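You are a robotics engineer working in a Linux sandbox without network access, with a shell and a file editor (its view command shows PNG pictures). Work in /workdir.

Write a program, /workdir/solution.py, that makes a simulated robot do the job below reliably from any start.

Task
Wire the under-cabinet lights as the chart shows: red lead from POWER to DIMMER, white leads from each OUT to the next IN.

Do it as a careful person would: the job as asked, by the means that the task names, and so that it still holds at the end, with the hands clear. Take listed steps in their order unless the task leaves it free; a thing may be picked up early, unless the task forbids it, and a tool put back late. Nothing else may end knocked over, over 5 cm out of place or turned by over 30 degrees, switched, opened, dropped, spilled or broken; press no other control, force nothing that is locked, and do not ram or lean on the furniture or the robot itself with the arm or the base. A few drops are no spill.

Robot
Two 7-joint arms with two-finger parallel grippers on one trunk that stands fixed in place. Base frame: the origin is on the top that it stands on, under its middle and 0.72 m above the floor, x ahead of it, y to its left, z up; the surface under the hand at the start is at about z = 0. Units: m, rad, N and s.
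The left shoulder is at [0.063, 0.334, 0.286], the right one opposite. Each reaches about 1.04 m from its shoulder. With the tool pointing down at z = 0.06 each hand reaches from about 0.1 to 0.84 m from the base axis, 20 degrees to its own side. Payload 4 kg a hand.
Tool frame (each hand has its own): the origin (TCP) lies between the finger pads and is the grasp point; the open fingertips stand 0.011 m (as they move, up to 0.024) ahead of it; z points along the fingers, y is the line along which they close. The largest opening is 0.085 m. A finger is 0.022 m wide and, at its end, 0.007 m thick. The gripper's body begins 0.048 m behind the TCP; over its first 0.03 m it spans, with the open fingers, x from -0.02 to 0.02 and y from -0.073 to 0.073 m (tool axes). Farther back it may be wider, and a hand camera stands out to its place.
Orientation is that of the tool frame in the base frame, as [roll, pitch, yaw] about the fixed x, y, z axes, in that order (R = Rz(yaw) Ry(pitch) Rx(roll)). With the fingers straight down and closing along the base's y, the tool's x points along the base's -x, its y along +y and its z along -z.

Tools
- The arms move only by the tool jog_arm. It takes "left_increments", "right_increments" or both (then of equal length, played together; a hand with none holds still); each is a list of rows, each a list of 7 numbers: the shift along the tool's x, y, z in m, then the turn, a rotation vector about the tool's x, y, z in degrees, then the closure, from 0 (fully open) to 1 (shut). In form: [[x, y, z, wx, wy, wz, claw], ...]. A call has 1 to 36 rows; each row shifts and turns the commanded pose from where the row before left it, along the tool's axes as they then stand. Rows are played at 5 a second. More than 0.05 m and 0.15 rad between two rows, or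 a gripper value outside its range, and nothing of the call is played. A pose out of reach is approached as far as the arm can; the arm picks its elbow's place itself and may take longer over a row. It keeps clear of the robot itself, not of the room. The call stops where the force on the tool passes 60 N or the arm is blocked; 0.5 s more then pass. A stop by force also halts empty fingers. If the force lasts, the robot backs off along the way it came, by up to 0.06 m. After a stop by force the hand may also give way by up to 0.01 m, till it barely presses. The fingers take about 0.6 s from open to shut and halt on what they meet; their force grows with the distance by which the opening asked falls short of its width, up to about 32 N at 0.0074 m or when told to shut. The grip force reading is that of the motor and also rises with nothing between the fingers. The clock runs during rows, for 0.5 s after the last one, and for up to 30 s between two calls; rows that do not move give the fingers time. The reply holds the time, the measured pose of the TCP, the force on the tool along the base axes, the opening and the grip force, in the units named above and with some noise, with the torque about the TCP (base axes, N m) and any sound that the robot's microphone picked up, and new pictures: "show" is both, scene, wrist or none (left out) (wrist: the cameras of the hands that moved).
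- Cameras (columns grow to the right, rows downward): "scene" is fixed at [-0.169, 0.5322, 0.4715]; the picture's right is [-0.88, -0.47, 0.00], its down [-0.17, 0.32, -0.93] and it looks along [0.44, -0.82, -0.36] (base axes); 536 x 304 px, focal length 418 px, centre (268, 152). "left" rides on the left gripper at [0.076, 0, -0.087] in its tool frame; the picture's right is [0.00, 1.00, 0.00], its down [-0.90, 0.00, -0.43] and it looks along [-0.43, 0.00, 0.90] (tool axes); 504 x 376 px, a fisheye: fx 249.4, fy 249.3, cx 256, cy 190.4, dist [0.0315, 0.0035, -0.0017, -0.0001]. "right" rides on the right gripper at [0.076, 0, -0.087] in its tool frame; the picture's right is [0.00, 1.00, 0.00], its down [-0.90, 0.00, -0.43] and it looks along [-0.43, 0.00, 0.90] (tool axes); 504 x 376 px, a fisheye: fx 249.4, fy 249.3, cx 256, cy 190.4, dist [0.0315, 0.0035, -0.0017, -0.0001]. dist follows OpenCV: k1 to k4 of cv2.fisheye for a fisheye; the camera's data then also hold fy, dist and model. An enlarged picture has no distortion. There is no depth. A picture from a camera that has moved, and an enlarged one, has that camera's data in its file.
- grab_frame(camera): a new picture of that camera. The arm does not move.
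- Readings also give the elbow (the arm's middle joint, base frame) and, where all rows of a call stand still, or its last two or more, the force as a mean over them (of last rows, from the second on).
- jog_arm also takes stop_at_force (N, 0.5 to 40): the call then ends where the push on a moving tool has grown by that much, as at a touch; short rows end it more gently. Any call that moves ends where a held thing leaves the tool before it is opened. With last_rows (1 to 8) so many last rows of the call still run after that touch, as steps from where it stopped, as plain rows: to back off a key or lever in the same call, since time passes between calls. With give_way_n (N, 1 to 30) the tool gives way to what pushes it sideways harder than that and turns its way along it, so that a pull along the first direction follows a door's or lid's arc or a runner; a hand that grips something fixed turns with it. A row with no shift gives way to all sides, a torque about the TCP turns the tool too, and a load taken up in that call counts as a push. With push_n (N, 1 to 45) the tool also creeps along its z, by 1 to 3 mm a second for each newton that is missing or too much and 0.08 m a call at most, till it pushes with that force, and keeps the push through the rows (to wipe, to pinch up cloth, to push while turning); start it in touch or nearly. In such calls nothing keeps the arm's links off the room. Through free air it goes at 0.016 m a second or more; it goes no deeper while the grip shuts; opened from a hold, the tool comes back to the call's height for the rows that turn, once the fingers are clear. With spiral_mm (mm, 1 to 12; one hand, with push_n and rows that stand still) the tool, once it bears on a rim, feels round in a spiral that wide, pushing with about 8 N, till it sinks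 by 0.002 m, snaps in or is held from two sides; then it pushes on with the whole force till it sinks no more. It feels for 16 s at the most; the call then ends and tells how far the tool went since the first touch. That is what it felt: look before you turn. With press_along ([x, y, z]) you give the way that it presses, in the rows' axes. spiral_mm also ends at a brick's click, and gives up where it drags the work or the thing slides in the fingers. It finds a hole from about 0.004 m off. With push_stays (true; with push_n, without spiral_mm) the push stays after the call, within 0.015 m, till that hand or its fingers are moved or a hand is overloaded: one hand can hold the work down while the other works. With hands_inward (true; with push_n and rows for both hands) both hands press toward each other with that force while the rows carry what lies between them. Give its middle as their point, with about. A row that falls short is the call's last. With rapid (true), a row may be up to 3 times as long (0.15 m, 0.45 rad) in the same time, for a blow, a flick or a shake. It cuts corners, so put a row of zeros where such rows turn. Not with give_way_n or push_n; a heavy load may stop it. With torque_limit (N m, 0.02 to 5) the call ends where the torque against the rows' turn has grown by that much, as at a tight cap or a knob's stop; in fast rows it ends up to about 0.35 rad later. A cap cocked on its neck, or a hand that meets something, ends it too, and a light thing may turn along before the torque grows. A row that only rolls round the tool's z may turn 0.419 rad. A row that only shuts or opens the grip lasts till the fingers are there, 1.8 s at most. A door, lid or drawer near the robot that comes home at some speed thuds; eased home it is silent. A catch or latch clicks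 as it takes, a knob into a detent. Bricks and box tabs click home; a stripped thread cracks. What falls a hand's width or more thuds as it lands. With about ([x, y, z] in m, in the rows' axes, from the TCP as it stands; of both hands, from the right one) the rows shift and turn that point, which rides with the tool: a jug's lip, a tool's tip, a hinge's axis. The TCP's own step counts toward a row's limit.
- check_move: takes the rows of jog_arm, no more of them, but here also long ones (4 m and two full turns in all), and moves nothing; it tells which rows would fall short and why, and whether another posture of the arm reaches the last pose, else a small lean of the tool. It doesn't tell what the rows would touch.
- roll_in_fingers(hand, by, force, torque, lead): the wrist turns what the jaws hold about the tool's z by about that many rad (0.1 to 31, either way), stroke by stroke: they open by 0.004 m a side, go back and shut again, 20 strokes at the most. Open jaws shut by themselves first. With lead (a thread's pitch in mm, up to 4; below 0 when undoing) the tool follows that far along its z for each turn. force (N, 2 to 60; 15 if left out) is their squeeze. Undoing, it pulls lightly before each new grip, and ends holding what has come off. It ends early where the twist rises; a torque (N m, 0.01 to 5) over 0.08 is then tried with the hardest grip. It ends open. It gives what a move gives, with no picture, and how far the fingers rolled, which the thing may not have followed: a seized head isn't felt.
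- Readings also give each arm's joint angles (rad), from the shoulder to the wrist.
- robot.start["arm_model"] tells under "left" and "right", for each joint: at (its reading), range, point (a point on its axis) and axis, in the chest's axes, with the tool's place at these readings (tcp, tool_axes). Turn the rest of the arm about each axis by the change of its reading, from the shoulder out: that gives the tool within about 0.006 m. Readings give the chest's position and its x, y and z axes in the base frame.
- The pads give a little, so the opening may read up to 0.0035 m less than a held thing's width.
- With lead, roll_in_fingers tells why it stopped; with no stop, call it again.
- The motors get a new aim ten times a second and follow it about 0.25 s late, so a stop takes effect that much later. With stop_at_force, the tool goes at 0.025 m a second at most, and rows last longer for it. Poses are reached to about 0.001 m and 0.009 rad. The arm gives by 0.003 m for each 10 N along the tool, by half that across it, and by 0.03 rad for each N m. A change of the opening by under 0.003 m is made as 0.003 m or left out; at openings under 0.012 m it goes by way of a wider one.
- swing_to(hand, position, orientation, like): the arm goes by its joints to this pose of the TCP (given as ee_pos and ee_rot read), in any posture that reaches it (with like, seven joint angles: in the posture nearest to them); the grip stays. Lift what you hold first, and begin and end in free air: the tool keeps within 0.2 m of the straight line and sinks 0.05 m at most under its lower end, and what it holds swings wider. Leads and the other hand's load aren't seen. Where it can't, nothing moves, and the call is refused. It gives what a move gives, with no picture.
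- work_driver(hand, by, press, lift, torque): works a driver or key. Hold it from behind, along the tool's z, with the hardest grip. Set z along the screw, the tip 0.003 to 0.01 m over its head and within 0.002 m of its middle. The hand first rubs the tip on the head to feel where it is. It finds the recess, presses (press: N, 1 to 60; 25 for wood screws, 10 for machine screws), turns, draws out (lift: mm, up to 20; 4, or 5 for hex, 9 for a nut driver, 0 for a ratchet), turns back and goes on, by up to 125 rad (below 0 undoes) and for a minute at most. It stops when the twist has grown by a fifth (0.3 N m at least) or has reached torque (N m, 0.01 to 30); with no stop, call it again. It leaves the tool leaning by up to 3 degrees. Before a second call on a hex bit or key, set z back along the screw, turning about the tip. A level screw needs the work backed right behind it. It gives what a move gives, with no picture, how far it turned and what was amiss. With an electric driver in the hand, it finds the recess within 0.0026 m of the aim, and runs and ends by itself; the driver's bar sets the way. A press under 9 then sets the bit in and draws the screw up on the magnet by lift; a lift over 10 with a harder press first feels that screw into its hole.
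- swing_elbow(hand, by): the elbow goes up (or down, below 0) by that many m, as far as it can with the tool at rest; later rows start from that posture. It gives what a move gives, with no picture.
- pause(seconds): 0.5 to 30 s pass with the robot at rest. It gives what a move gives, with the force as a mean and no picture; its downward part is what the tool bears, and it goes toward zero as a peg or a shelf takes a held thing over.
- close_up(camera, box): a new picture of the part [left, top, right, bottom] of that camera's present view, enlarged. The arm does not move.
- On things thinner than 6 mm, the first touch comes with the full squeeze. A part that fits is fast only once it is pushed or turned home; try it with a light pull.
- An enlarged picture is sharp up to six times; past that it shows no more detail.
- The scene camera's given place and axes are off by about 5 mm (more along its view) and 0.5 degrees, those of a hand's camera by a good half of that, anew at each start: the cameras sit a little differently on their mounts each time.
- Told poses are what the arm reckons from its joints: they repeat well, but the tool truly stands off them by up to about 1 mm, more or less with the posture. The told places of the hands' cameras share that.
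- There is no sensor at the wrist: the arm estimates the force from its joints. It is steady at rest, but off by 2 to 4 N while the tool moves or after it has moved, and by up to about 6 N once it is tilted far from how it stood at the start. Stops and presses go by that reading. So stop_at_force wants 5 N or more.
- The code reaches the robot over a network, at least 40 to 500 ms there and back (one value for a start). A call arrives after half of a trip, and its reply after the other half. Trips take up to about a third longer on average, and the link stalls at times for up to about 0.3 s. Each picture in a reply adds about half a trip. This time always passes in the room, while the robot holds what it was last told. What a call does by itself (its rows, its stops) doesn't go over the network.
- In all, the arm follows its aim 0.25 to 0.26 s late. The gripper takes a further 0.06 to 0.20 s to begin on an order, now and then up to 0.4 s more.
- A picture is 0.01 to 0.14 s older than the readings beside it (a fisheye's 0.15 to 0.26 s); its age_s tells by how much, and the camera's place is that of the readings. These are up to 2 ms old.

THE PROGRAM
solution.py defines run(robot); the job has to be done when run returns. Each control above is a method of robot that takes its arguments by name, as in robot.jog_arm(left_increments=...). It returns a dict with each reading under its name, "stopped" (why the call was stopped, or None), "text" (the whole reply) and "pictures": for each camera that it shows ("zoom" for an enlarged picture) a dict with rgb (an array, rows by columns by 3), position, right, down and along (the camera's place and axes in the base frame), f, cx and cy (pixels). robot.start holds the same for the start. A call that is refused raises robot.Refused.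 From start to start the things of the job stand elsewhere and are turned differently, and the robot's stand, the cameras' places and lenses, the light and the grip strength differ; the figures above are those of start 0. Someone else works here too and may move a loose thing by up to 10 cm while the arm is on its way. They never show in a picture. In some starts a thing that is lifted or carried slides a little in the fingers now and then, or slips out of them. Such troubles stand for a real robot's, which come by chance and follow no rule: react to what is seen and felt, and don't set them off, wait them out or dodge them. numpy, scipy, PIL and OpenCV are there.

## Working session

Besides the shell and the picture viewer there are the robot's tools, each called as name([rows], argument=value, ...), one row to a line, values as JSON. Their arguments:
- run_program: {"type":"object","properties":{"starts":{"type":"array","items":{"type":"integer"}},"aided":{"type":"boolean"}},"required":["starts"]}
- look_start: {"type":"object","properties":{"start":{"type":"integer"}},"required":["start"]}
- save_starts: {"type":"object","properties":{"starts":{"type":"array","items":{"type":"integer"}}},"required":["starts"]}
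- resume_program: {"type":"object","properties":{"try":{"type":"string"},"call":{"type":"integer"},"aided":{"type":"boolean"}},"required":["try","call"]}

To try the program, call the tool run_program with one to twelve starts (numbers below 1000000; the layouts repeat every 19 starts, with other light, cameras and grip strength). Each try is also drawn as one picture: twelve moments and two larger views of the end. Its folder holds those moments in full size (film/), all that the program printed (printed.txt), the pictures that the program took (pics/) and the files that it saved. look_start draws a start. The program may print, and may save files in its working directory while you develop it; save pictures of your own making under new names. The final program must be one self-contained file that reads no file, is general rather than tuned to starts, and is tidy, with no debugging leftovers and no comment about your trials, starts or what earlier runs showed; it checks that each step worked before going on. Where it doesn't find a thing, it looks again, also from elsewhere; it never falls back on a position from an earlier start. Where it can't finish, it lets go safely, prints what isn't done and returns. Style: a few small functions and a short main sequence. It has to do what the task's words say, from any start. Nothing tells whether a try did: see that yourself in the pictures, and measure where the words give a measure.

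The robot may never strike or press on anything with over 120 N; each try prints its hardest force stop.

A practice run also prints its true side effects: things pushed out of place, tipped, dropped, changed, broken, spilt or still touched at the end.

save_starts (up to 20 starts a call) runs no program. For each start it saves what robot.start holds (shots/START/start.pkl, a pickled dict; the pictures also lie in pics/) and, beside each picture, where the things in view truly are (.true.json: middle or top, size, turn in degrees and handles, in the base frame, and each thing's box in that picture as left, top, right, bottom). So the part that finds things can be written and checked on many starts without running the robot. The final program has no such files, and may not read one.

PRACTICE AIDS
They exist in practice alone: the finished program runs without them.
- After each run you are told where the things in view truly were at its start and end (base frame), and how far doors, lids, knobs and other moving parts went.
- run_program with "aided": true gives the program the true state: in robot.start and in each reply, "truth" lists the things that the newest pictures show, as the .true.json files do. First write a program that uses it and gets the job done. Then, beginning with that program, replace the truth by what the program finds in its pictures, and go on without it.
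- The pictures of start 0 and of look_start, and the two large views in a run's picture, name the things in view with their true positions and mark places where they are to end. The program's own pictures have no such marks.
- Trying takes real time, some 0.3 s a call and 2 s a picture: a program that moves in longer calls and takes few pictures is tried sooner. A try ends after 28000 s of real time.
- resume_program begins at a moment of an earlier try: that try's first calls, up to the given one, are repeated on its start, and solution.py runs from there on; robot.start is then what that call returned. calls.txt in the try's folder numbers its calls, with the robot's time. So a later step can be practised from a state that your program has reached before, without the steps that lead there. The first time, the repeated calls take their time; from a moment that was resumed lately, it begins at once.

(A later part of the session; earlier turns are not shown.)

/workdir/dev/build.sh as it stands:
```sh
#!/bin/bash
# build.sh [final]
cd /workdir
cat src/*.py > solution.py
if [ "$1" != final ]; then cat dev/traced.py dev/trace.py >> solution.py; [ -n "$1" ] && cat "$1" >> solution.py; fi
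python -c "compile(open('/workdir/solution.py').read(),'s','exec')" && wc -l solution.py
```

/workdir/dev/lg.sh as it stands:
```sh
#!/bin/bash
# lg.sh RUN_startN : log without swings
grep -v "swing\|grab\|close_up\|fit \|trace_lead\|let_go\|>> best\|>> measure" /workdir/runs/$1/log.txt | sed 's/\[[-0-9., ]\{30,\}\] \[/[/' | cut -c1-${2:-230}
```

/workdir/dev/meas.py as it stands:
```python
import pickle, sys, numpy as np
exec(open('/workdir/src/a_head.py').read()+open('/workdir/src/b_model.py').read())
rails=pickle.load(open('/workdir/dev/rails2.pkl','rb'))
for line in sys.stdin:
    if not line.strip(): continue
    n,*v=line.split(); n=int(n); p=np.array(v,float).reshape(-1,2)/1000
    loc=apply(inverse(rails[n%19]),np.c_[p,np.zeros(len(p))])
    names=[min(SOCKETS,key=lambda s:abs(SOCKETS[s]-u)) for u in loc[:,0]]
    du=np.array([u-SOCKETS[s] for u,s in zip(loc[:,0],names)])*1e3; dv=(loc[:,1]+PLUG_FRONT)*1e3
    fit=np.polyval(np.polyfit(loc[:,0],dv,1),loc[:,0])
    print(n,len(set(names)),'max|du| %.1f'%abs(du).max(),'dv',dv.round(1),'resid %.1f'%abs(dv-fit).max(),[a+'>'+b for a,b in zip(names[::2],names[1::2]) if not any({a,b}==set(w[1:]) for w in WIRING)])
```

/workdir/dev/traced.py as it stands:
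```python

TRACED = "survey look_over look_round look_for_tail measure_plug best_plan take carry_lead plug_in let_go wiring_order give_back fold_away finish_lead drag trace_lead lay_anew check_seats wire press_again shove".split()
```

```bash
cd /workdir; for s in 249 250 231; do echo == $s; cat runs/058_start$s/printed.txt | head -30; dev/lg.sh 058_start$s | grep "press\|shove\|!!\|fold\|lay_anew" | cut -c1-170; done
```

```text
== 249
END t 805.4 calls 485 plugged 8
   press from [-12.8   0.3   0.    7.2   4.   -5.4]
   press 80 -6.8:4 -6.0:8 -5.0:10 -4.0:14 -0.8:14* 0.0:14* 0.1:0* pitch [7, 8, 3, 9, 7, 1, 1] end [ 0.1 -1.2 -0.5  2.   2.  -5.3] [-0.1 -1.7 -2.1]
   press from [-13.1   1.1   0.    6.   -0.    3.2]
   press 119 -7.8:6 -6.1:10 -5.1:14 -1.0:13* -1.1:15* -1.1:2* pitch [4, 3, 4, -2, 0, 0] end [-1.1 -0.9 -0.2 -2.   0.   0.2] [-2.3 -0.7  1. ]
   press from [-9.8  0.4  0.1  0.1 -1.5  4.1]
   press 172 -4.3:15 -3.0:20 -1.3:26 -0.8:38 -0.9:5 pitch [7, 7, -9, -10, -10] end [-4.7  1.2 -1.4]
>> press_again [9.8 right 2 IN side1 lean5 roll40 gap0.0006 plug(u0.2133 v0.1951 z0.0064 h173 p-0)]
   press from [-4.5 -0.8  0.6 -7.6 -1.6 -6.2]
   press 182 -2.6:28* -2.4:31* -2.4:4* pitch [15, 8, 4] end [-3.6 -0.   0.3]
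<< press_again True cpu 0.0
   press from [-13.6   0.1   0.3   2.3   7.    1.9]
   press 218 -7.1:8 -6.2:10 -5.3:12 -4.6:16 -4.0:20 -3.1:22 0.7:21* 0.6:25* 0.6:3* pitch [11, 15, 12, 10, 15, 14, 0, 5, 4] end [ 0.6 -1.4 -0.  -2.4  5.  -1.4] [-2.7 -0.7 
   press from [-13.5   0.2   0.   -2.   -5.8  -2.1]
   press 278 -5.7:7 -4.7:12 -3.2:18 -2.0:24 1.9:22* 2.0:25* 1.9:4* pitch [0, 2, -4, -2, -3, 0, 0] end [ 1.9 -1.5  0.1 -4.4 -0.9 -0.9] [-3.9 -0.2 -0.4]
   press from [-13.1   0.8  -0.9   3.6  -1.    2.7]
   press 309 -5.3:7 -4.3:10 -3.2:17 -2.5:20 1.4:17* 1.6:21* 1.5:5* pitch [5, 3, 0, 2, 2, 0, 4] end [ 1.5 -1.4 -0.5 -5.6  4.   0.2] [-5.2  0.5 -0.1]
   press from [-12.9   0.3   0.1  -5.4   0.9   1.8]
   press 363 -6.2:8 -4.0:9 -1.5:11 1.0:13* 1.0:17* 1.0:2* pitch [5, 5, 5, -4, 5, 3] end [ 1.  -0.7 -0.7 -8.4  3.7 -4.7] [-2.  -1.   0.6]
   press from [-13.3  -0.3  -0.1  -7.1   4.8  -6. ]
   press 402 -7.4:4 -6.1:6 -5.2:8 -2.9:8 -0.8:10* -0.8:12* -0.8:1* pitch [8, 9, 10, 3, 6, 4, 6] end [-0.8 -1.3 -0.6 -6.3  6.8 -5.2] [-1.4 -1.2 -0.2]
== 250
END t 1206.9 calls 548 plugged 8
   press from [-13.1   0.3   0.3  -0.2   1.    0.5]
   press 78 -7.3:4 -5.6:7 -4.7:9 -1.7:10* -0.5:10* -0.5:1* pitch [9, -5, 9, 1, 0, 0] end [-0.5 -0.9 -0.8 -3.2  0.  -4.5] [-1.  -0.7 -1.3]
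   press from [-13.5   0.7  -0.1   6.    1.    3. ]
   press 125 -8.1:6 -6.4:11 -5.7:15 -5.0:20 -0.5:17* -0.2:21* -0.2:2* pitch [1, 2, 3, 8, -1, 3, -1] end [-0.2 -1.3 -0.8  4.  -2.  -0. ] [-1.8 -3.1 -1. ]
>> fold_away
<< fold_away None cpu 21.6
   press from [-13.3  -0.    0.1  -1.4  -3.8  -7.8]
   press 212 -7.9:5 -7.4:7 -6.1:9 -5.9:10 -5.2:13 -4.5:15 -0.6:14* -0.6:16* -0.6:1* pitch [4, 3, -4, 1, 4, -6, -3, -3, 1] end [-0.6 -0.8 -0.7 -8.4  1.  -6.5] [-1.4 -3.  -
   press from [-13.3  -1.1  -0.1  -1.1   6.3   2.4]
   press 250 -9.6:4 -8.6:6 -8.1:8 -7.4:10 -6.9:13 -3.2:12* -2.4:13* -2.5:-2* pitch [12, 11, 7, 4, 13, 3, 4, 0] end [-2.5 -0.9 -0.7 -2.3  0.5  1. ] [ 2.3 -2.  -0.9]
   press from [-14.   -0.4   0.6   7.    3.    1.9]
   press 303 -8.6:5 -6.4:7 -5.6:10 -5.2:13 -4.4:17 -3.1:17 -2.5:20 -1.5:22* -1.4:24* -1.2:2* pitch [10, 5, 9, 3, 9, 8, 4, 2, 8, 7] end [-1.2 -1.2 -1.2 -0.   7.   1.9] [-1
   press from [-13.5   0.1   0.6   3.2  -2.   -7.2]
   press 341 -8.2:4 -7.2:6 -6.5:9 -5.5:11 -5.1:14 -4.8:18 -4.3:19 -4.2:23 -0.3:23* -0.3:23* -0.3:2* pitch [4, 5, -3, 2, 2, 7, -1, 0, 2, -6, -2] end [-0.3 -1.2  1.1 -4.  -
   press from [-13.2  -0.6  -0.3  -3.2   1.   -1. ]
   press 396 -7.6:5 -6.5:8 -5.4:11 -4.6:16 -3.9:20 0.3:18* 0.3:21* 0.3:-1* pitch [7, 0, 3, 7, 7, -1, 0, 0] end [ 0.3 -1.3 -0.6 -5.2 -0.   0. ] [ 0.6 -3.8 -1.9]
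   press from [-12.7  -0.1   0.6  -8.2   0.   -5. ]
   press 428 -8.0:7 -7.4:10 -6.5:13 -5.7:16 -5.3:20 -4.8:22 -0.8:22* -0.8:25* -0.8:2* pitch [8, 6, 4, 5, 1, 0, 0, 1, 1] end [-2.  -4.  -2.9]
>> fold_away
<< fold_away None cpu 10.7
== 231
END t 969.7 calls 509 plugged 8
   press from [-12.7   0.4   1.2   4.   -6.   -0.5]
   press 80 -7.9:7 -6.4:10 -5.9:14 -4.9:19 -0.8:16* -0.7:18* -0.7:3* pitch [1, 0, 1, -5, -7, -1, 0] end [-0.7 -0.4 -0.4  4.  -1.  -3.5] [-2.6 -2.  -1.2]
   press from [-13.1  -0.3  -0.   -1.   -1.    5.1]
   press 109 -7.4:7 -6.1:9 -5.7:12 -4.6:15 -0.3:15* -0.0:14* 0.0:1* pitch [8, 4, 0, 5, -7, -1, 1] end [ 0.  -0.3 -0.1 -2.   2.   3.1] [-1.1  1.5 -2.1]
>> fold_away
<< fold_away None cpu 18.0
   press from [-13.4   0.3   0.2   8.5   2.   -3.4]
   press 197 -9.4:8 -8.9:10 -7.8:13 -7.4:17 -6.9:20 -6.0:22 -2.1:23* -2.1:24* -2.1:4* pitch [13, 13, 3, 9, 6, 12, -2, -2, 1] end [-2.1 -0.1 -0.3  6.6  2.  -2.7] [-4.1 -2.
   press from [-13.5  -0.5  -0.1  -6.8  -4.   -6.9]
   press 226 -8.4:8 -7.6:10 -4.2:9* -3.0:10* -2.9:2* pitch [5, 1, -4, 1, -4] end [-2.9 -0.4 -0.4 -6.8 -4.  -1.9] [-1.6 -0.1  1.9]
   press from [-12.8   0.6   0.3  -2.5  -2.1  -6.8]
   press 286 -7.6:8 -6.6:13 -5.2:18 -1.7:16* -1.3:18* -1.4:3* pitch [6, 0, 0, 0, 0, -3] end [-1.4 -0.2 -0.4 -3.6 -3.1 -7. ] [-2.6 -1.2  0.9]
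   press from [-13.2   0.2   0.1   0.8   6.    0.4]
   press 325 -8.1:4 -7.7:7 -6.7:9 -6.1:12 -5.4:13 -1.7:13* -1.2:15* -1.2:1* pitch [8, 5, 8, 13, 3, 9, 6, 1] end [-1.2 -0.8  0.5 -5.2  2.   0.4] [-0.8 -3.2  1.1]
   press from [-13.6  -0.5   0.5  -0.    4.    8.2]
   press 382 -6.9:1 -5.3:5 -3.9:9 -3.1:13 -2.4:17 1.7:15* 1.7:16* 1.8:-0* pitch [6, 1, 5, 6, 11, 2, 1, 0] end [ 1.8 -0.8 -0.   0.   0.   3.2] [ 0.5 -1.6  1.6]
   press from [-13.3  -0.4   0.3   2.   -0.    4.8]
   press 414 -6.8:3 -5.8:6 -4.7:9 -2.0:10* -0.5:9* -0.5:0* pitch [4, 0, 1, 1, 1, 1] end [-0.5 -0.5  0.1  0.   2.   2.8] [-0.1 -1.7 -0.1]
```

```bash
cd /workdir; cp -r src dev/src_v9; python dev/meas.py <<E
249 125 -86 118 0 130 -140 136 -220 152 -409 158 -489 147 -355 141 -274
250 130 95 146 11 198 -254 182 -175 224 -386 209 -307 157 -42 172 -121
231 146 11 129 95 209 -307 225 -387 198 -254 183 -174 157 -42 172 -121
E
cat src/c_view.py src/d_body.py src/e_plan.py
```

```text
249 8 max|du| 1.4 dv [-0.8 -0.6 -0.3 -1.  -0.8 -1.5 -1.3 -0.5] resid 0.4 []
250 8 max|du| 0.9 dv [-0.5 -0.9 -0.8 -1.3 -0.6 -0.1 -0.3 -0.8] resid 0.6 []
231 8 max|du| 1.2 dv [-0.9 -1.5 -0.1  0.2 -0.8 -0.1 -0.3 -0.8] resid 0.5 []


# ---------------------------------------------------------------- pictures


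class View:
    """A picture, its camera's pose and lens, and the pose and opening of the hand that took it."""

    def __init__(self, picture, tool, width, correction, table=None):
        self.rgb = picture["rgb"].astype(np.float32)
        told = np.eye(4)
        told[:3] = np.column_stack([picture[key] for key in ("right", "down", "along", "position")])
        self.tool, self.width = tool, width
        self.shift = tool @ correction @ inverse(tool)
        self.camera = self.shift @ told
        self.eye = self.camera[:3, 3]
        self.focal = np.array([picture["f"], picture.get("fy", picture["f"])])
        self.centre = np.array([picture["cx"], picture["cy"]])
        self.fisheye = picture["dist"] if picture.get("model") == "fisheye" else None
        self.table = table_colour(self) if table is None else table
        red, green, blue = np.moveaxis(np.log(self.rgb + 8) - self.table, 2, 0)
        self.tint = {"white": np.clip(np.minimum(blue, 1.5 * green + 0.3) / 0.9, 0, 1),
                     "red": np.clip((red - green) / 0.7, 0, 1) * (red > -0.6)}
        self.edges = {"white": self.rgb[..., 2].copy(),
                      "red": 100 * np.maximum(red - green, 0) * np.minimum(np.exp(red + 0.7), 1)}

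    def project(self, points):
        local = (points - self.eye) @ self.camera[:3, :3]
        if self.fisheye is None:
            return local[..., :2] / np.maximum(local[..., 2:], 1e-4) * self.focal + self.centre
        angle = np.arctan2(length(local[..., :2]), local[..., 2])
        bent = angle * (1 + angle ** 2 * np.polyval(self.fisheye[::-1], angle ** 2))
        return unit(local[..., :2]) * bent[..., None] * self.focal + self.centre

    def sample(self, image, points):
        """The image's values at a 2-D array of points in space."""
        return cv2.remap(image, self.project(points).astype(np.float32), None, cv2.INTER_LINEAR,
                         borderMode=cv2.BORDER_REPLICATE)

    def shows(self, points):
        """Which points lie within the picture and are not behind the camera's own gripper."""
        pixel = self.project(points)
        seen = np.all((pixel > 2) & (pixel < np.subtract(self.rgb.shape[1::-1], 3)), axis=-1)
        if self.fisheye is not None:
            seen &= length(pixel - self.centre) < 262
        eye, local = apply(inverse(self.tool), self.eye), apply(inverse(self.tool), points)
        for x in (-0.012, 0.0, 0.012, 0.021):
            share = (eye[0] - x) / np.maximum(eye[0] - local[..., 0], 1e-6)
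            y, z = (eye[k] + share * (local[..., k] - eye[k]) for k in (1, 2))
            out = np.abs(y) - self.width / 2
            tip = finger_tip(self.width)
            finger = (x < 0.02) & (z < tip + 0.002) & (out > -0.001) & (out < 0.016)
            linkage = (z < tip - 0.034) & (out > -0.003 + 0.9 * (z - tip + 0.04)) & (np.abs(y) < 0.08)
            seen &= ~((share < 1) & (finger | linkage))
        return seen


def finger_tip(width):
    """How far the fingertips stand ahead of the tool's origin at this opening."""
    return 0.024 - 0.013 * (width / 0.085) ** 2


class Grid:
    """Evenly spaced points on a level plane; rows run along the frame's y, columns along its x."""

    def __init__(self, frame, low, high, step, z):
        self.frame, self.low, self.step, self.z = frame, np.array(low), step, z
        columns, rows = np.meshgrid(*(np.arange(int((b - a) / step)) for a, b in zip(low, high)))
        self.points = self.place(np.dstack([columns, rows]))

    def place(self, cells):
        flat = self.low + np.asarray(cells) * self.step
        return apply(self.frame, np.concatenate([flat, np.full_like(flat[..., :1], self.z)], axis=-1))


def table_colour(view):
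    """The logarithm of the commonest warm colour under the camera."""
    around = Grid(flat_pose(*view.eye[:2], 0, 0), (-1, -1), (1, 1), 0.03, 0).points
    around = view.eye * (1, 1, 0) + (around - view.eye * (1, 1, 0)) * min(0.4, 1.5 * view.eye[2])
    seen = view.shows(around)
    logs = np.log((view.sample(view.rgb, around)[seen] if seen.sum() > 50 else view.rgb[::8, ::8].reshape(-1, 3)) + 8)
    near = length(logs[:, None] - logs[None, ::5]) < 0.15
    warm = logs[:, 0] - logs[:, 2] >= np.percentile(logs[:, 0] - logs[:, 2], 60)
    return np.median(logs[near[:, np.argmax(near[warm].sum(0))]], axis=0).astype(np.float32)


def overhead(views, colour, grid):
    """From -1 to 1, whether the views show that colour at the grid's points; 0 where none shows the point."""
    seen = np.array([view.shows(grid.points) for view in views])
    layers = np.array([2 * view.sample(view.tint[colour], grid.points) - 1 for view in views])
    return ((seen * layers).sum(0) / np.maximum(seen.sum(0), 1)).astype(np.float32)


def match_pattern(image, grid, pattern, reach, yaws, count=1):
    """The best (score, level pose) pairs at which pattern(x, y), with weights from -1 to 1, matches an image."""
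    cells = int(reach / grid.step)
    x, y = np.meshgrid(*[np.arange(-cells, cells + 1) * grid.step] * 2)
    best, best_yaw = np.full(image.shape, -1.0), np.zeros(image.shape)
    for yaw in yaws:
        weights = pattern(x * np.cos(yaw) + y * np.sin(yaw), y * np.cos(yaw) - x * np.sin(yaw)).astype(np.float32)
        score = cv2.filter2D(image, -1, weights / np.abs(weights).sum(), borderType=cv2.BORDER_CONSTANT)
        best_yaw[score > best] = yaw
        best = np.maximum(best, score)
    rows, columns = np.nonzero(best == ndimage.maximum_filter(best, int(0.6 * cells) * 2 + 1))
    peaks = sorted(zip(best[rows, columns], rows, columns), reverse=True)[:count]
    return [(score, flat_pose(*grid.place((column, row))[:2], 0, best_yaw[row, column] + heading(grid.frame)))
            for score, row, column in peaks]


def outline(parts, eye, spacing):
    """Points on the silhouette of convex parts as seen from eye, and the outward normals there."""
    points, normals = [], []
    for vertices, radius in parts:
        along = unit(vertices.mean(0) - eye)
        across = np.linalg.svd(along[None])[2][1:]
        flat = (vertices - eye) @ across.T / ((vertices - eye) @ along)[:, None]
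        hull = vertices[cv2.convexHull((flat * 1e3).astype(np.float32), returnPoints=False)[:, 0]]
        for a, b in zip(hull, np.roll(hull, -1, axis=0)):
            count = int(length(b - a) / spacing + 0.5)
            normal = unit(np.cross(a - eye, b - a))
            normal *= np.sign(normal @ (a - vertices.mean(0)))
            points += [a + (b - a) * (k + 0.5) / count + radius * normal for k in range(count)]
            normals += [normal] * count
    return np.reshape(points, (-1, 3)), np.reshape(normals, (-1, 3))


def edge_offsets(view, colour, parts, place, reach, spacing):
    """For each visible point of a thing's silhouette: how it moves with the thing's pose, how far out from it the
    picture falls most steeply, by which share it falls there, and the size of a pixel."""
    local, outward = outline(parts, apply(inverse(place), view.eye), spacing)
    points, normals = apply(place, local), outward @ place[:3, :3].T
    pixel = length(points - view.eye) / view.focal[0]
    offsets = np.arange(-30, 31) * np.maximum(0.5 * pixel, reach / 25)[:, None]
    profile = view.sample(view.edges[colour], points[:, None] + offsets[..., None] * normals[:, None])
    fall = -ndimage.gaussian_filter1d(profile, 1.5, axis=1, order=1)
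    share = fall / (ndimage.gaussian_filter1d(profile, 2.5, axis=1) + 20)
    peak = np.argmax(share * (np.abs(offsets) <= np.maximum(reach, 2 * pixel)[:, None]), axis=1)
    window = np.maximum(fall, 0) ** 2 * (np.abs(np.arange(61) - peak[:, None] + 0.5) < 4) + 1e-9
    return np.column_stack([outward, np.cross(local, outward), (window * offsets).sum(1) / window.sum(1),
                            4 * share[np.arange(len(peak)), peak], pixel])[view.shows(points)]


def fit_outline(views, colour, parts, guess, leeway, reaches, spacing):
    """Move a thing's pose until its silhouettes lie on the edges in the views.

    leeway holds the standard deviations of the guess along and about the thing's own axes.
    Returns the pose, its information matrix and the share of the visible silhouettes that was matched.
    """
    found, prior = guess, np.diag(1 / np.square(leeway))
    information, matched = np.zeros((6, 6)), 0.0
    for reach in reaches:
        edges = np.vstack([edge_offsets(view, colour, parts, found, reach, spacing) for view in views])
        if len(edges) < 8:
            return guess, np.zeros((6, 6)), 0.0
        rows, offset, sharp, noise = edges[:, :6], edges[:, 6], edges[:, 7] > 0.12, 0.5 * edges[:, 8] + 1e-4
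        moved, change = unpose(inverse(guess) @ found), np.zeros(6)
        for tolerance in reach * np.array([1, 0.5, 0.3, 0.2, 0.15]):
            miss = (offset - rows @ change) / np.maximum(tolerance, noise)
            weight = sharp / (1 + miss ** 2) ** 2 / noise ** 2 / 4
            information = rows.T * weight @ rows
            change = np.linalg.solve(information + prior, rows.T * weight @ offset - prior @ moved)
        found = found @ pose(change[:3], change[3:])
        matched = np.mean(sharp & (np.abs(offset - rows @ change) < 2 * noise))
    return found, information, matched


def fit_plug(views, colour, spot):
    """The pose of the plug seen near a spot, which its lead may hold tilted or off the bench; or None."""
    rise = (views[0].eye - spot[:3, 3]) / (views[0].eye[2] - spot[2, 3])
    reaches = (0.004, 0.002, 0.001, 0.001)
    flat = fit_outline(views, colour, PLUG_PARTS, spot, (0.005, 0.005, 0.0003, 0.01, 0.01, 0.2), reaches, 0.0012)
    guesses = [pose((height + 0.003 * roll) * rise) @ spot @ pose(turn=(0, pitch, 0)) @ pose(turn=(roll, 0, 0))
               for height, pitch in ((0, 0), (0.004, 0.4), (0.004, -0.3), (0.014, 0.4), (0.026, 0.4))
               for roll in (0, np.pi / 4)]
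    free = max((fit_outline(views, colour, PLUG_PARTS, guess, (0.005, 0.005, 0.005, 0.2, 0.3, 0.2), reaches, 0.0012)
                for guess in guesses), key=lambda fit: fit[2] - 0.15 * abs(fit[0][2, 1]))
    if flat[2] > 0.45 and (flat[2] > free[2] or (abs(free[0][2, 0]) < 0.07 and free[0][2, 3] < PLUG_HALF + 0.0025)):
        return flat_pose(*flat[0][:2, 3], PLUG_HALF, heading(flat[0]))
    if free[2] > 0.45:
        return flat_pose(*free[0][:3, 3], heading(free[0])) @ pose(turn=(0, -np.arcsin(free[0][2, 0]), 0))
    return None


def rail_pattern(x, y):
    """Four white tops with darker gaps and borders."""
    x = x + 1.5 * PITCH
    index = np.clip(np.round(x / PITCH), 0, 3)
    beside, behind = np.abs(x - index * PITCH), np.abs(y)
    top = (beside < 0.04) & (behind < 0.037)
    gap = (beside > 0.052) & (beside < 0.12) & (behind < 0.037)
    border = (beside < 0.07) & (behind > 0.047) & (behind < 0.057)
    return top * 1.0 - gap * 1.0 - border * 0.5


def bare_share(views, grid):
    """The share of a grid's points at which the views show the table's warm colour."""
    logs = np.vstack([np.log(v.sample(v.rgb, grid.points)[v.shows(grid.points)] + 8) - v.table for v in views])
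    return np.mean(logs[:, 0] - logs[:, 2] > -0.3) if len(logs) > 100 else 0.4


def find_rail(views):
    """The rail's rough pose, or None; the black power supply marks its first end."""
    grid = Grid(np.eye(4), (-0.3, -0.9), (1.2, 0.9), 0.006, 0.038)
    (score, middle), = match_pattern(overhead(views, "white", grid), grid, rail_pattern, 0.33,
                                     np.radians(np.arange(0, 180, 2)))
    choices = [middle @ flat_pose(0, 0, 0, yaw) @ pose((-1.5 * PITCH, -0.04, 0)) for yaw in (0, np.pi)]
    bare = [bare_share(views, Grid(rail, (-0.19, 0.012), (-0.08, 0.072), 0.004, 0.012)) for rail in choices]
    return choices[int(np.argmin(bare))] if score > 0.55 and min(bare) < min(0.15, max(bare) - 0.12) else None


def chart_pattern(x, y):
    """The chart's front foot: white behind it, table before it and past its ends."""
    along = np.abs(x) - CHART_WIDTH / 2
    sheet = (along < 0) & (y > 0.002) & (y < 0.014)
    before = (along < 0.04) & (y < -0.002) & (y > -0.014)
    past = (along > 0.006) & (along < 0.04) & (y >= -0.002) & (y < 0.01)
    return sheet * 1.0 - before - past


def find_chart(views, rail):
    """The score and pose of the best place for the chart on the bench behind the rail."""
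    grid = Grid(rail, (-0.45, 0.1), (0.75, 0.5), 0.003, 0)
    return match_pattern(overhead(views, "white", grid), grid, chart_pattern, 0.255,
                         np.radians(np.arange(-30, 31)))[0]


def plug_pattern(x, y):
    """A plug's body and tail, with bare table beside them and past the pin."""
    y = np.abs(y)
    body = (np.abs(x) < 0.011) & (y < 0.0055)
    tail = (x < -0.013) & (x > -0.03) & (y < 0.002)
    beside = (np.abs(x) < 0.012) & (y > 0.0105) & (y < 0.0135)
    shoulders = (np.abs(x) > 0.018) & (np.abs(x) < 0.025) & (y > 0.006) & (y < 0.01)
    ahead = (x > 0.026) & (x < 0.033) & (y < 0.006)
    return body + 1.5 * tail - 1.0 * beside - shoulders - ahead


def spot_plugs(view, colour, rail, middle, reach):
    """(score, rough pose) of what looks like a plug lying on the bench near a point."""
    grid = Grid(flat_pose(*middle[:2], 0, heading(rail)), -np.array(reach), reach, 0.001, PLUG_HALF)
    found = match_pattern(overhead([view], colour, grid), grid, plug_pattern, 0.035,
                          np.radians(np.arange(0, 360, 7.5)), 12)
    return [(score, plug @ pose((0, 0, PLUG_HALF))) for score, plug in found if score > 0.45]


# ---------------------------------------------------------------- the arms and the room that they need

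SHOULDER = {"left": np.array([0.06, 0.33, 0.286]), "right": np.array([0.06, -0.33, 0.286])}
SENSE = {"left": np.array([-1, 1, 1, 1, 1, 1, 1]), "right": np.array([1, 1, -1, 1, -1, 1, -1])}
TRUNK_FOOT = (0, 0, 0), (0, 0, 0.035), 0.05
BRACKET = (-0.12, -0.032, 0.085), (0.062, 0.032, 0.11)
UPPER_ARM, FOREARM, HAND = 0.421, 0.314, 0.3095
LOWEST = np.array([-2.9, -1.0, -2.9, 0.35, -2.9, -1.98, -2.9])
HIGHEST = np.array([2.9, 1.9, 2.9, 2.505, 2.9, 1.98, 2.9])
EFFORT = np.array([1, 1, 0.7, 1, 0.5, 0.6, 0.3])
PARKED = np.array([0, 0, 0, 0.5, 0, -0.4, 0])
SWIVELS = np.array([0, 0.2, -0.2, 0.45, -0.45, 0.75, -0.75])
ABOUT_FACE = np.diag([-1.0, -1, 1])


def euler(axes, angles):
    return Rotation.from_euler(axes, angles).as_matrix()


def forward(hand, postures):
    """Elbow, wrist and tool pose for each row of joint angles."""
    angles = np.atleast_2d(postures) * SENSE[hand]
    upper = euler("ZYZ", angles[:, :3])
    lower = upper @ euler("Y", angles[:, 3:4])
    elbow = SHOULDER[hand] + UPPER_ARM * upper[:, :, 2]
    wrist = elbow + FOREARM * lower[:, :, 2]
    tool = np.tile(np.eye(4), (len(angles), 1, 1))
< truncated lines 276-403 >
..., 6)[:, None]
            links = np.concatenate([elbow[:, None] + 0.5 * steps * (SHOULDER[hand] - elbow)[:, None],
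                                    wrist[:, None] + steps * (elbow - wrist)[:, None]], axis=1)
            around = np.minimum(self.distance(points, hand), own) - balls[:, 3]
            above = np.where(balls[:, 3] > 0.007, points[..., 2] - balls[:, 3] - floor, 1)
            result[within] = np.hstack([around, above, guard, self.distance(links, hand) - 0.068]).min(1)
        return result.reshape(shape)


# ---------------------------------------------------------------- planning

GRIPS = [(side, np.radians(lean)) for side in (1, -1) for lean in (0, 5, 12, 20, 28, 38, -15)]
APPROACHES = [(np.radians(roll), gap) for gap in (0.004, 0.0006) for roll in (0, 15, -15, 28, -28, 40, -40, 48, -48)]
LAYS = np.radians(np.arange(-80, 81, 16))
NECK, HOLD, AJAR, OPEN = 0.007, 0.013, 0.022, 0.032
CARRY_HEIGHT, LAY_LENGTH = 0.35, 0.21


def grip_pose(side, lean):
    """The tool in the plug's frame: camera on the pin's side (1) or the lead's (-1), hand leaning over the pin.

    The fingertips end just above the table, and far enough back to leave the socket's module untouched.
    """
    setback = max(0.0015, 0.011 / np.cos(lean) + 0.012 * np.tan(lean) + 0.003 - PLUG_FRONT)
    height = 0.0012 - PLUG_HALF + 0.011 * abs(np.sin(lean))
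    tips = pose((height * np.tan(lean) - setback, 0, height), (0, lean, 0))
    return tips @ np.diag([side, -side, -1.0, 1]) @ pose((0, 0, -finger_tip(HOLD)))


GRIP_POSES = np.array([grip_pose(*grip) for grip in GRIPS])
GRIP_COSTS = np.array([1.5 * lean ** 2 + 0.2 * (side < 0) for side, lean in GRIPS])
APPROACH_COSTS = np.array([1.5 * roll ** 2 + 1.5 * (gap < 0.003) for roll, gap in APPROACHES])


def shifted(t, by):
    """A pose moved along the base's axes."""
    return pose(by) @ t


def strain(postures):
    """How awkward postures are: twisted, stretched, or near the end of a joint's range."""
    excess = np.maximum(np.abs(postures) - (2.5, 1.4, 2.0, 2.45, 2.0, 1.8, 2.4), 0)
    return (excess @ (2, 1, 1, 4, 1, 2, 2) + 2 * np.maximum(0.8 - postures[..., 3], 0)
            + 0.1 * np.abs(postures[..., [2, 4]]).sum(-1))


def rate_ways(room, hand, ways, width, floor):
    """For ways (..., step, 4, 4) of the tool: the postures (..., branch, step, 7) and each branch's cost."""
    postures = backward(hand, ways).swapaxes(-2, -3)
    gap = room.clearance(hand, postures, width, floor).min(-1)
    smooth = np.abs(np.diff(postures, axis=-2)).max((-1, -2), initial=0) < 1.0
    cost = strain(postures).max(-1) + 0.6 * np.abs(np.tile(SWIVELS, 2)) + 60 * np.maximum(0.008 - gap, 0)
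    return postures, np.where((gap > 0) & smooth, cost, np.inf)


def pick_way(plug, grip):
    """The tool before the plug, nearer, round it, and lifted with it toward its lead."""
    tool = plug @ grip
    lifted = shifted(tool, (0, 0, 0.06) - 0.025 * plug[:3, 0])
    return np.array([tool @ pose((0, 0, -0.07)), tool @ pose((0, 0, -0.03)), tool, lifted])


def socket_ways(rail, socket):
    """For each approach, the plug over the module, above its place, with a gap before the socket, and home."""
    ways = []
    for roll, gap in APPROACHES:
        home = seat(rail, socket, roll)
        before = home @ pose((-PIN - gap, 0, 0))
        ways.append([shifted(home @ pose((0.012, 0, 0)), (0, 0, 0.06)), shifted(before, (0, 0, 0.02)), before, home])
    return np.array(ways)


def rate_picks(room, hand, plug):
    """Postures and costs by grip and branch for taking a plug."""
    postures, cost = rate_ways(room, hand, np.array([pick_way(plug, grip) for grip in GRIP_POSES]), OPEN, 0.012)
    return postures, cost + GRIP_COSTS[:, None] + 0.4 * (hand != room.working)


def rate_puts(room, hand, socket):
    """Postures and costs by grip, approach and branch for putting a plug into a socket.

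    The hand stays above the plugs in the other sockets, unless there is no such way.
    """
    ways = socket_ways(room.rail, socket) @ GRIP_POSES[:, None, None]
    postures, cost = rate_ways(room, hand, ways, HOLD, 0.033)
    if np.isinf(cost.min()):
        cost = rate_ways(room, hand, ways, HOLD, 0.021)[1] + 4
    return postures, cost + APPROACH_COSTS[:, None]


def lead_turn(room, first, second, plug):
    """The turn of a lead's loose plug that takes it to its socket without a twist in the lead."""
    sense = np.sign(SOCKETS[second] - SOCKETS[first])
    return sense * (np.pi - 1.2) - wrap(heading(plug) - heading(room.rail) + np.pi / 2 - sense * 1.2)


def tether(room, socket, hand, grip):
    """A rule for tool poses while the held plug's lead is in a socket: how much of the lead is to spare."""
    anchor = anchor_of(room.rail, socket)

    def slack(tools):
        tails = (tools @ inverse(grip) @ (PLUG_TAIL, 0, 0, 1))[..., :3]
        line = np.linspace(anchor, tails, 8)[2:]
        return np.minimum(CABLE - 0.02 - length(tails - anchor), room.robot_distance(line, hand).min(0) + 0.03)

    return slack


@dataclass
class Plan:
    """How one plug gets into one socket; grip and approach are indices, pick, put and lay hold postures.

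    The plan for a lead's first plug has a lay, that for its second plug a tether.
    """
    cost: float
    hand: str
    plug: np.ndarray
    grip: int
    pick: np.ndarray
    socket: str
    approach: int
    put: np.ndarray
    lay: np.ndarray = None
    tether: callable = None


def second_plans(room, plugs, first, second):
    """Plans for one of the (cost, plug) pairs that may be the loose end of the lead in the socket first."""
    plans = []
    for hand, (extra, plug) in itertools.product(HANDS, plugs):
        picks, pick_cost = rate_picks(room, hand, plug)
        postures, put_cost = room.puts[hand, second]
        for g, grip in enumerate(GRIP_POSES):
            cost = pick_cost[g][:, None, None] + put_cost[g]
            if np.isinf(cost.min()):
                continue
            a, r, b = np.nonzero(cost < cost.min() + 1.5)
            starts, ends, slack = picks[g, a, -1], postures[g, r, b, 0], tether(room, first, hand, grip)
            tools = forward(hand, np.linspace(starts, ends, 10).reshape(-1, 7))[2].reshape(10, -1, 4, 4)
            turn = wrap(np.diff(heading(tools @ inverse(grip)), axis=0)).sum(0)
            twisted = np.abs(turn - lead_turn(room, first, second, plug)) > np.pi
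            total = extra + cost[a, r, b] + 4.0 * twisted + 0.3 * length((ends - starts) * EFFORT)
            for kind in set(twisted):
                k = np.where(twisted == kind, total, np.inf).argmin()
                detour = 10 * max(-slack(tools[:, k]).min(), 0)
                plans.append(Plan(total[k] + detour, hand, plug, g, picks[g, a[k]], second, r[k], ends[k], None, slack))
    return plans


def laid_plug(room, socket, angle):
    """Where the trailing plug comes to lie when its lead is laid out from a socket at this angle to straight out."""
    return room.rail @ flat_pose(SOCKETS[socket], -0.03, PLUG_HALF, angle - np.pi / 2) @ pose((LAY_LENGTH, 0, 0))


def rate_lays(room, first, second):
    """For each angle of laying, the cost of the lead's bow touching the robot and of fetching the trailing plug."""
    costs = np.full(len(LAYS), np.inf)
    for k, angle in enumerate(LAYS):
        plug = laid_plug(room, first, angle)
        starts = apply(plug, (-LAY_LENGTH + 0.02, 0, 0)), apply(room.rail, (SOCKETS[first], -0.105, 0.01))
        straight, bowed = room.robot_distance(np.linspace(starts, apply(plug, (0.03, 0, 0)), 12), "left").T
        if straight.min() > 0.003 and straight[-2] > 0.04:
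            best = min((plan.cost for plan in second_plans(room, [(0, plug)], first, second)), default=np.inf)
            costs[k] = (1.3 * best + 20 * max(0.1 - straight[-2], 0) + 0.3 * angle ** 2
                        + 25 * np.maximum(0.01 - bowed, 0).sum())
    return costs


def lay_costs(room, socket, plugged):
    """For each angle of laying, its own cost and that of the trailing plug landing near a finished lead's loop."""
    places = apply(inverse(room.rail), [laid_plug(room, socket, angle)[:3, 3] for angle in LAYS])
    loops = [((SOCKETS[a] - 0.01, -0.14, 0), (SOCKETS[b] + 0.01, 0, 0.05)) for _, a, b in WIRING if {a, b} <= plugged]
    return room.lays[socket] + sum(40 * np.clip(0.06 - box_distance(places, *loop), 0, 0.08) for loop in loops)


def lay_way(room, socket, angle, hover):
    """The held plug on its way down, so that the trailing plug lands at its place and tips away from the socket."""
    out = (laid_plug(room, socket, angle)[:3, 3] + 0.04 * room.rail[:3, 1] - hover[:3, 3]) * (1, 1, 0)
    steps = ((1, CARRY_HEIGHT), (0.95, 0.26), (0.5, 0.185), (0, hover[2, 3]))
    return np.array([shifted(hover, share * out + (0, 0, z - hover[2, 3])) for share, z in steps])


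def first_plans(room, plugs, sockets):
    """Plans for taking one of the (cost, plug) pairs of loose leads to one of two sockets."""
    plans = []
    for hand in HANDS:
        rated = [rate_picks(room, hand, plug) for _, plug in plugs]
        picks = np.array([postures for postures, _ in rated])
        pick_cost = np.array([cost + extra for (_, cost), (extra, _) in zip(rated, plugs)])
        for socket in sockets:
            put_cost, lay_cost = room.puts[hand, socket][1], lay_costs(room, socket, room.plugged)
            rough, hovers = pick_cost.min((0, 2))[:, None] + put_cost.min(2), socket_ways(room.rail, socket)[:, 0]
            for g, r in zip(*np.unravel_index(np.argsort(rough, axis=None)[:16], rough.shape)):
                if np.isfinite(rough[g, r] + lay_cost.min()):
                    ways = np.array([lay_way(room, socket, angle, hovers[r]) for angle in LAYS]) @ GRIP_POSES[g]
                    postures, way_cost = rate_ways(room, hand, ways, HOLD, 0.04)
                    cost = 0.3 * way_cost + lay_cost[:, None] + put_cost[g, r]
                    d, b = np.unravel_index(cost.argmin(), cost.shape)
                    p, a = np.unravel_index(pick_cost[:, g].argmin(), pick_cost[:, g].shape)
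                    plans.append(Plan(cost[d, b] + pick_cost[p, g, a], hand, plugs[p][1], g, picks[p, g, a],
                                      socket, r, postures[d, b, -1], postures[d, b, :-1]))
    return [plan for plan in plans if np.isfinite(plan.cost)]


def lead_cost(room, sockets, plugged):
    """The least cost of putting a lead between two sockets; infinite where no hand can do it."""
    return min(room.puts[hand, socket][1].min() + lay_costs(room, socket, plugged).min()
               for hand in HANDS for socket in sockets)


def wiring_order(room):
    """The red lead first, then the white ones: the awkward ones early, and with the most room for laying each."""
    def cost(order):
        return sum(min(lead_cost(room, lead[1:], set().union(*order[:k])), 1e3) * (1 + 0.2 * k)
                   for k, lead in enumerate(order))
    return min(([WIRING[0], *whites] for whites in itertools.permutations(WIRING[1:])), key=cost)


PINCH_TILTS = (0, 0.35, -0.35, 0.6, -0.6, 0.85, -0.85)
PINCHES = np.array([(x, y, skew, side, depth) for x in PINCH_TILTS for y in PINCH_TILTS if np.hypot(x, y) < 1
                    for skew in (0, 0.3, -0.3, 0.6, -0.6) for side in (0, np.pi) for depth in (0.014, 0.008, 0.004)])
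PINCH_POSES = np.array([pose(turn=(0, 0, skew + side)) @ pose(turn=(x, y, 0)) @ np.diag([1.0, -1, -1, 1])
                        for x, y, skew, side, _ in PINCHES])


def drag_plan(room, hand, point, along, target, turn):
    """The cost, first posture and tool poses of the best way to pinch a cable at a point and take it to a target.

    The fingers turn about their length on the way, and their lowest corner ends at the target's height.
    """
    tools = flat_pose(*point, np.arctan2(along[1], along[0])) @ PINCH_POSES
    corner, down = np.abs(tools[:, 2, :2]) @ (0.011, 0.018), -tools[:, 2, 2]
    depth = np.minimum(PINCHES[:, 4], (point[2] - 0.001 - corner) / down)
    tools[:, :3, 3] += (depth - finger_tip(0))[:, None] * tools[:, :3, 2]
    extra = np.where(depth > 0, length(PINCHES[:, :3]) ** 2 + 0.01 / (np.abs(depth) + 0.002), np.inf)
    shares, across = (0, 0.25, 0.75, 1), (target - point)[:2]
    ways = tools[:, None] @ [pose((0, 0, -0.06)), *(pose(turn=(0, 0, -share * turn)) for share in shares)]
    ways[:, 1:, :2, 3] += np.outer(shares, across)
    rise, lift = target[2] + corner + depth * down - point[2], np.clip(0.05 - point[2], 0.005, 0.3 * length(across))
    ways[:, 2:, 2, 3] += np.maximum(rise[:, None], (lift, lift, -1))
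    keep = np.argsort(extra + rate_ways(room, hand, ways[:, 1:2], AJAR, 0.033)[1].min(1))[:80]
    postures, cost = rate_ways(room, hand, ways[keep], AJAR, 0.033)
    cost += extra[keep, None] + 0.4 * (hand != room.working)
    best = np.unravel_index(cost.argmin(), cost.shape)
    return cost[best], postures[best][0], ways[keep[best[0]]]


def advance(allowed, start, goal):
    """The last allowed posture on the straight line from start to goal."""
    line = np.linspace(start, goal, int(np.abs(goal - start).max() / 0.04) + 2)
    blocked = np.flatnonzero(~allowed(line[1:]))
    return line[blocked[0]] if len(blocked) else goal


def grow(allowed, tree, target):
    """Extend the nearest of a tree's paths toward a target; returns the new path."""
    path = tree[np.argmin(length((np.array([path[-1] for path in tree]) - target) * EFFORT))]
    end = advance(allowed, path[-1], target)
    if np.abs(end - path[-1]).max() > 0.02:
        tree.append(path + [end])
    return path + [end]


def shorten(allowed, path, rng):
    """The path with its detours and needless stops cut out."""
    for _ in range(60 if len(path) > 2 else 0):
        i, j = np.sort(rng.integers(len(path) - 1, size=2))
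        a, b = (path[k] + rng.random() * (path[k + 1] - path[k]) for k in (i, j))
        if i < j and advance(allowed, a, b) is b:
            path = path[:i + 1] + [a, b] + path[j + 1:]
    stops, here = [], 0
    while here < len(path) - 1:
        here = next(k for k in range(len(path) - 1, here, -1)
                    if k == here + 1 or advance(allowed, path[here], path[k]) is path[k])
        stops.append(path[here])
    return stops


def route(allowed, start, goal, rng):
    """Stops that lead from start to goal through allowed postures, by two random trees that meet; or None."""
    if advance(allowed, start, goal) is goal:
        return [goal]
    trees = [[start]], [[goal]]
    for k in range(500):
        own, other = trees[k % 2], trees[1 - k % 2]
        base = own[rng.integers(len(own))][-1]
        targets = base + rng.uniform(0, 0.6) * (other[0][0] - base)
        targets = targets + rng.normal(size=(24, 7)) * rng.uniform(0.1, 0.6) * (1, 1, 0.5, 1, 0.5, 1, 2)
        out = grow(allowed, own, targets[np.argmax(allowed(targets))])
        back = grow(allowed, other, out[-1])
        if back[-1] is out[-1]:
            return shorten(allowed, (out + back[-2::-1])[::1 - 2 * (k % 2)], rng)
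    return None
```

View /workdir/runs/058_start249/film.png

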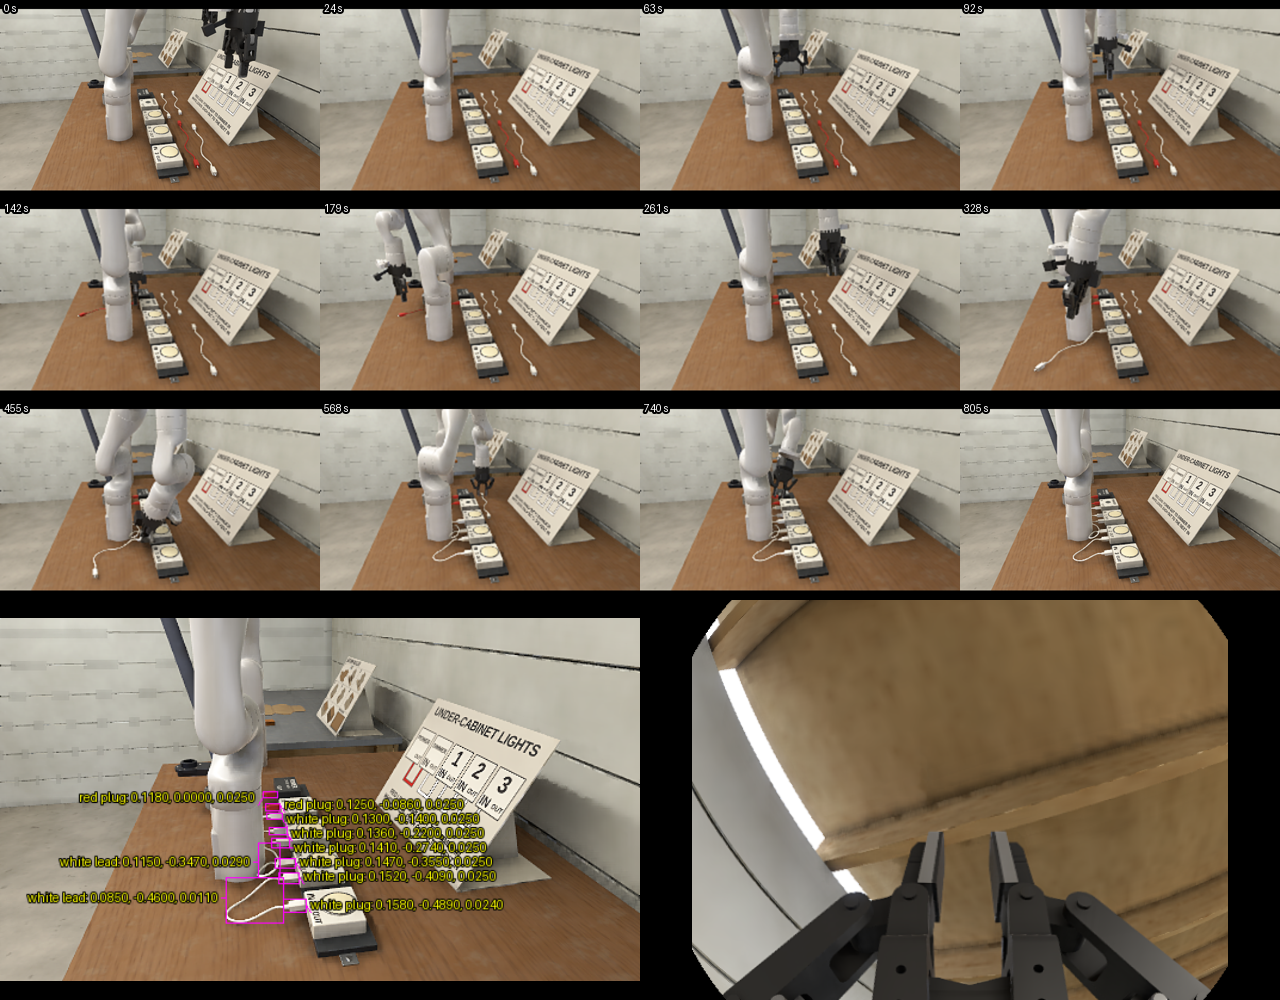

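```bash
cd /workdir; dev/build.sh final; awk 'length>120' solution.py | wc -l; grep -n "open(\|pickle\|print(\|truth\|#" solution.py | cut -c1-150; python -m pyflakes solution.py 2>&1 | head
```

```text
1642 solution.py
0
21:# ---------------------------------------------------------------- geometry
74:# ---------------------------------------------------------------- the things of the job
81:BENCH = ((-0.51, -0.335), (0.79, 0.545))  # in the frame of the rail that is screwed to it; the wall is at its back
104:# ---------------------------------------------------------------- pictures
347:# ---------------------------------------------------------------- the arms and the room that they need
510:# ---------------------------------------------------------------- planning
796:# ---------------------------------------------------------------- the robot
1036:# ---------------------------------------------------------------- finding things
1246:# ---------------------------------------------------------------- handling a plug
1449:# ---------------------------------------------------------------- handling a cable
1519:# ---------------------------------------------------------------- the job
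1521:ATTEMPTS = (11, 8, 4)  # for a lead's first plug, for its second, and for finishing it
1612:        print("setback:", setback)
1642:            print("not done: the {} lead from {} to {}".format(*lead))
python3.13: No module named pyflakes
```

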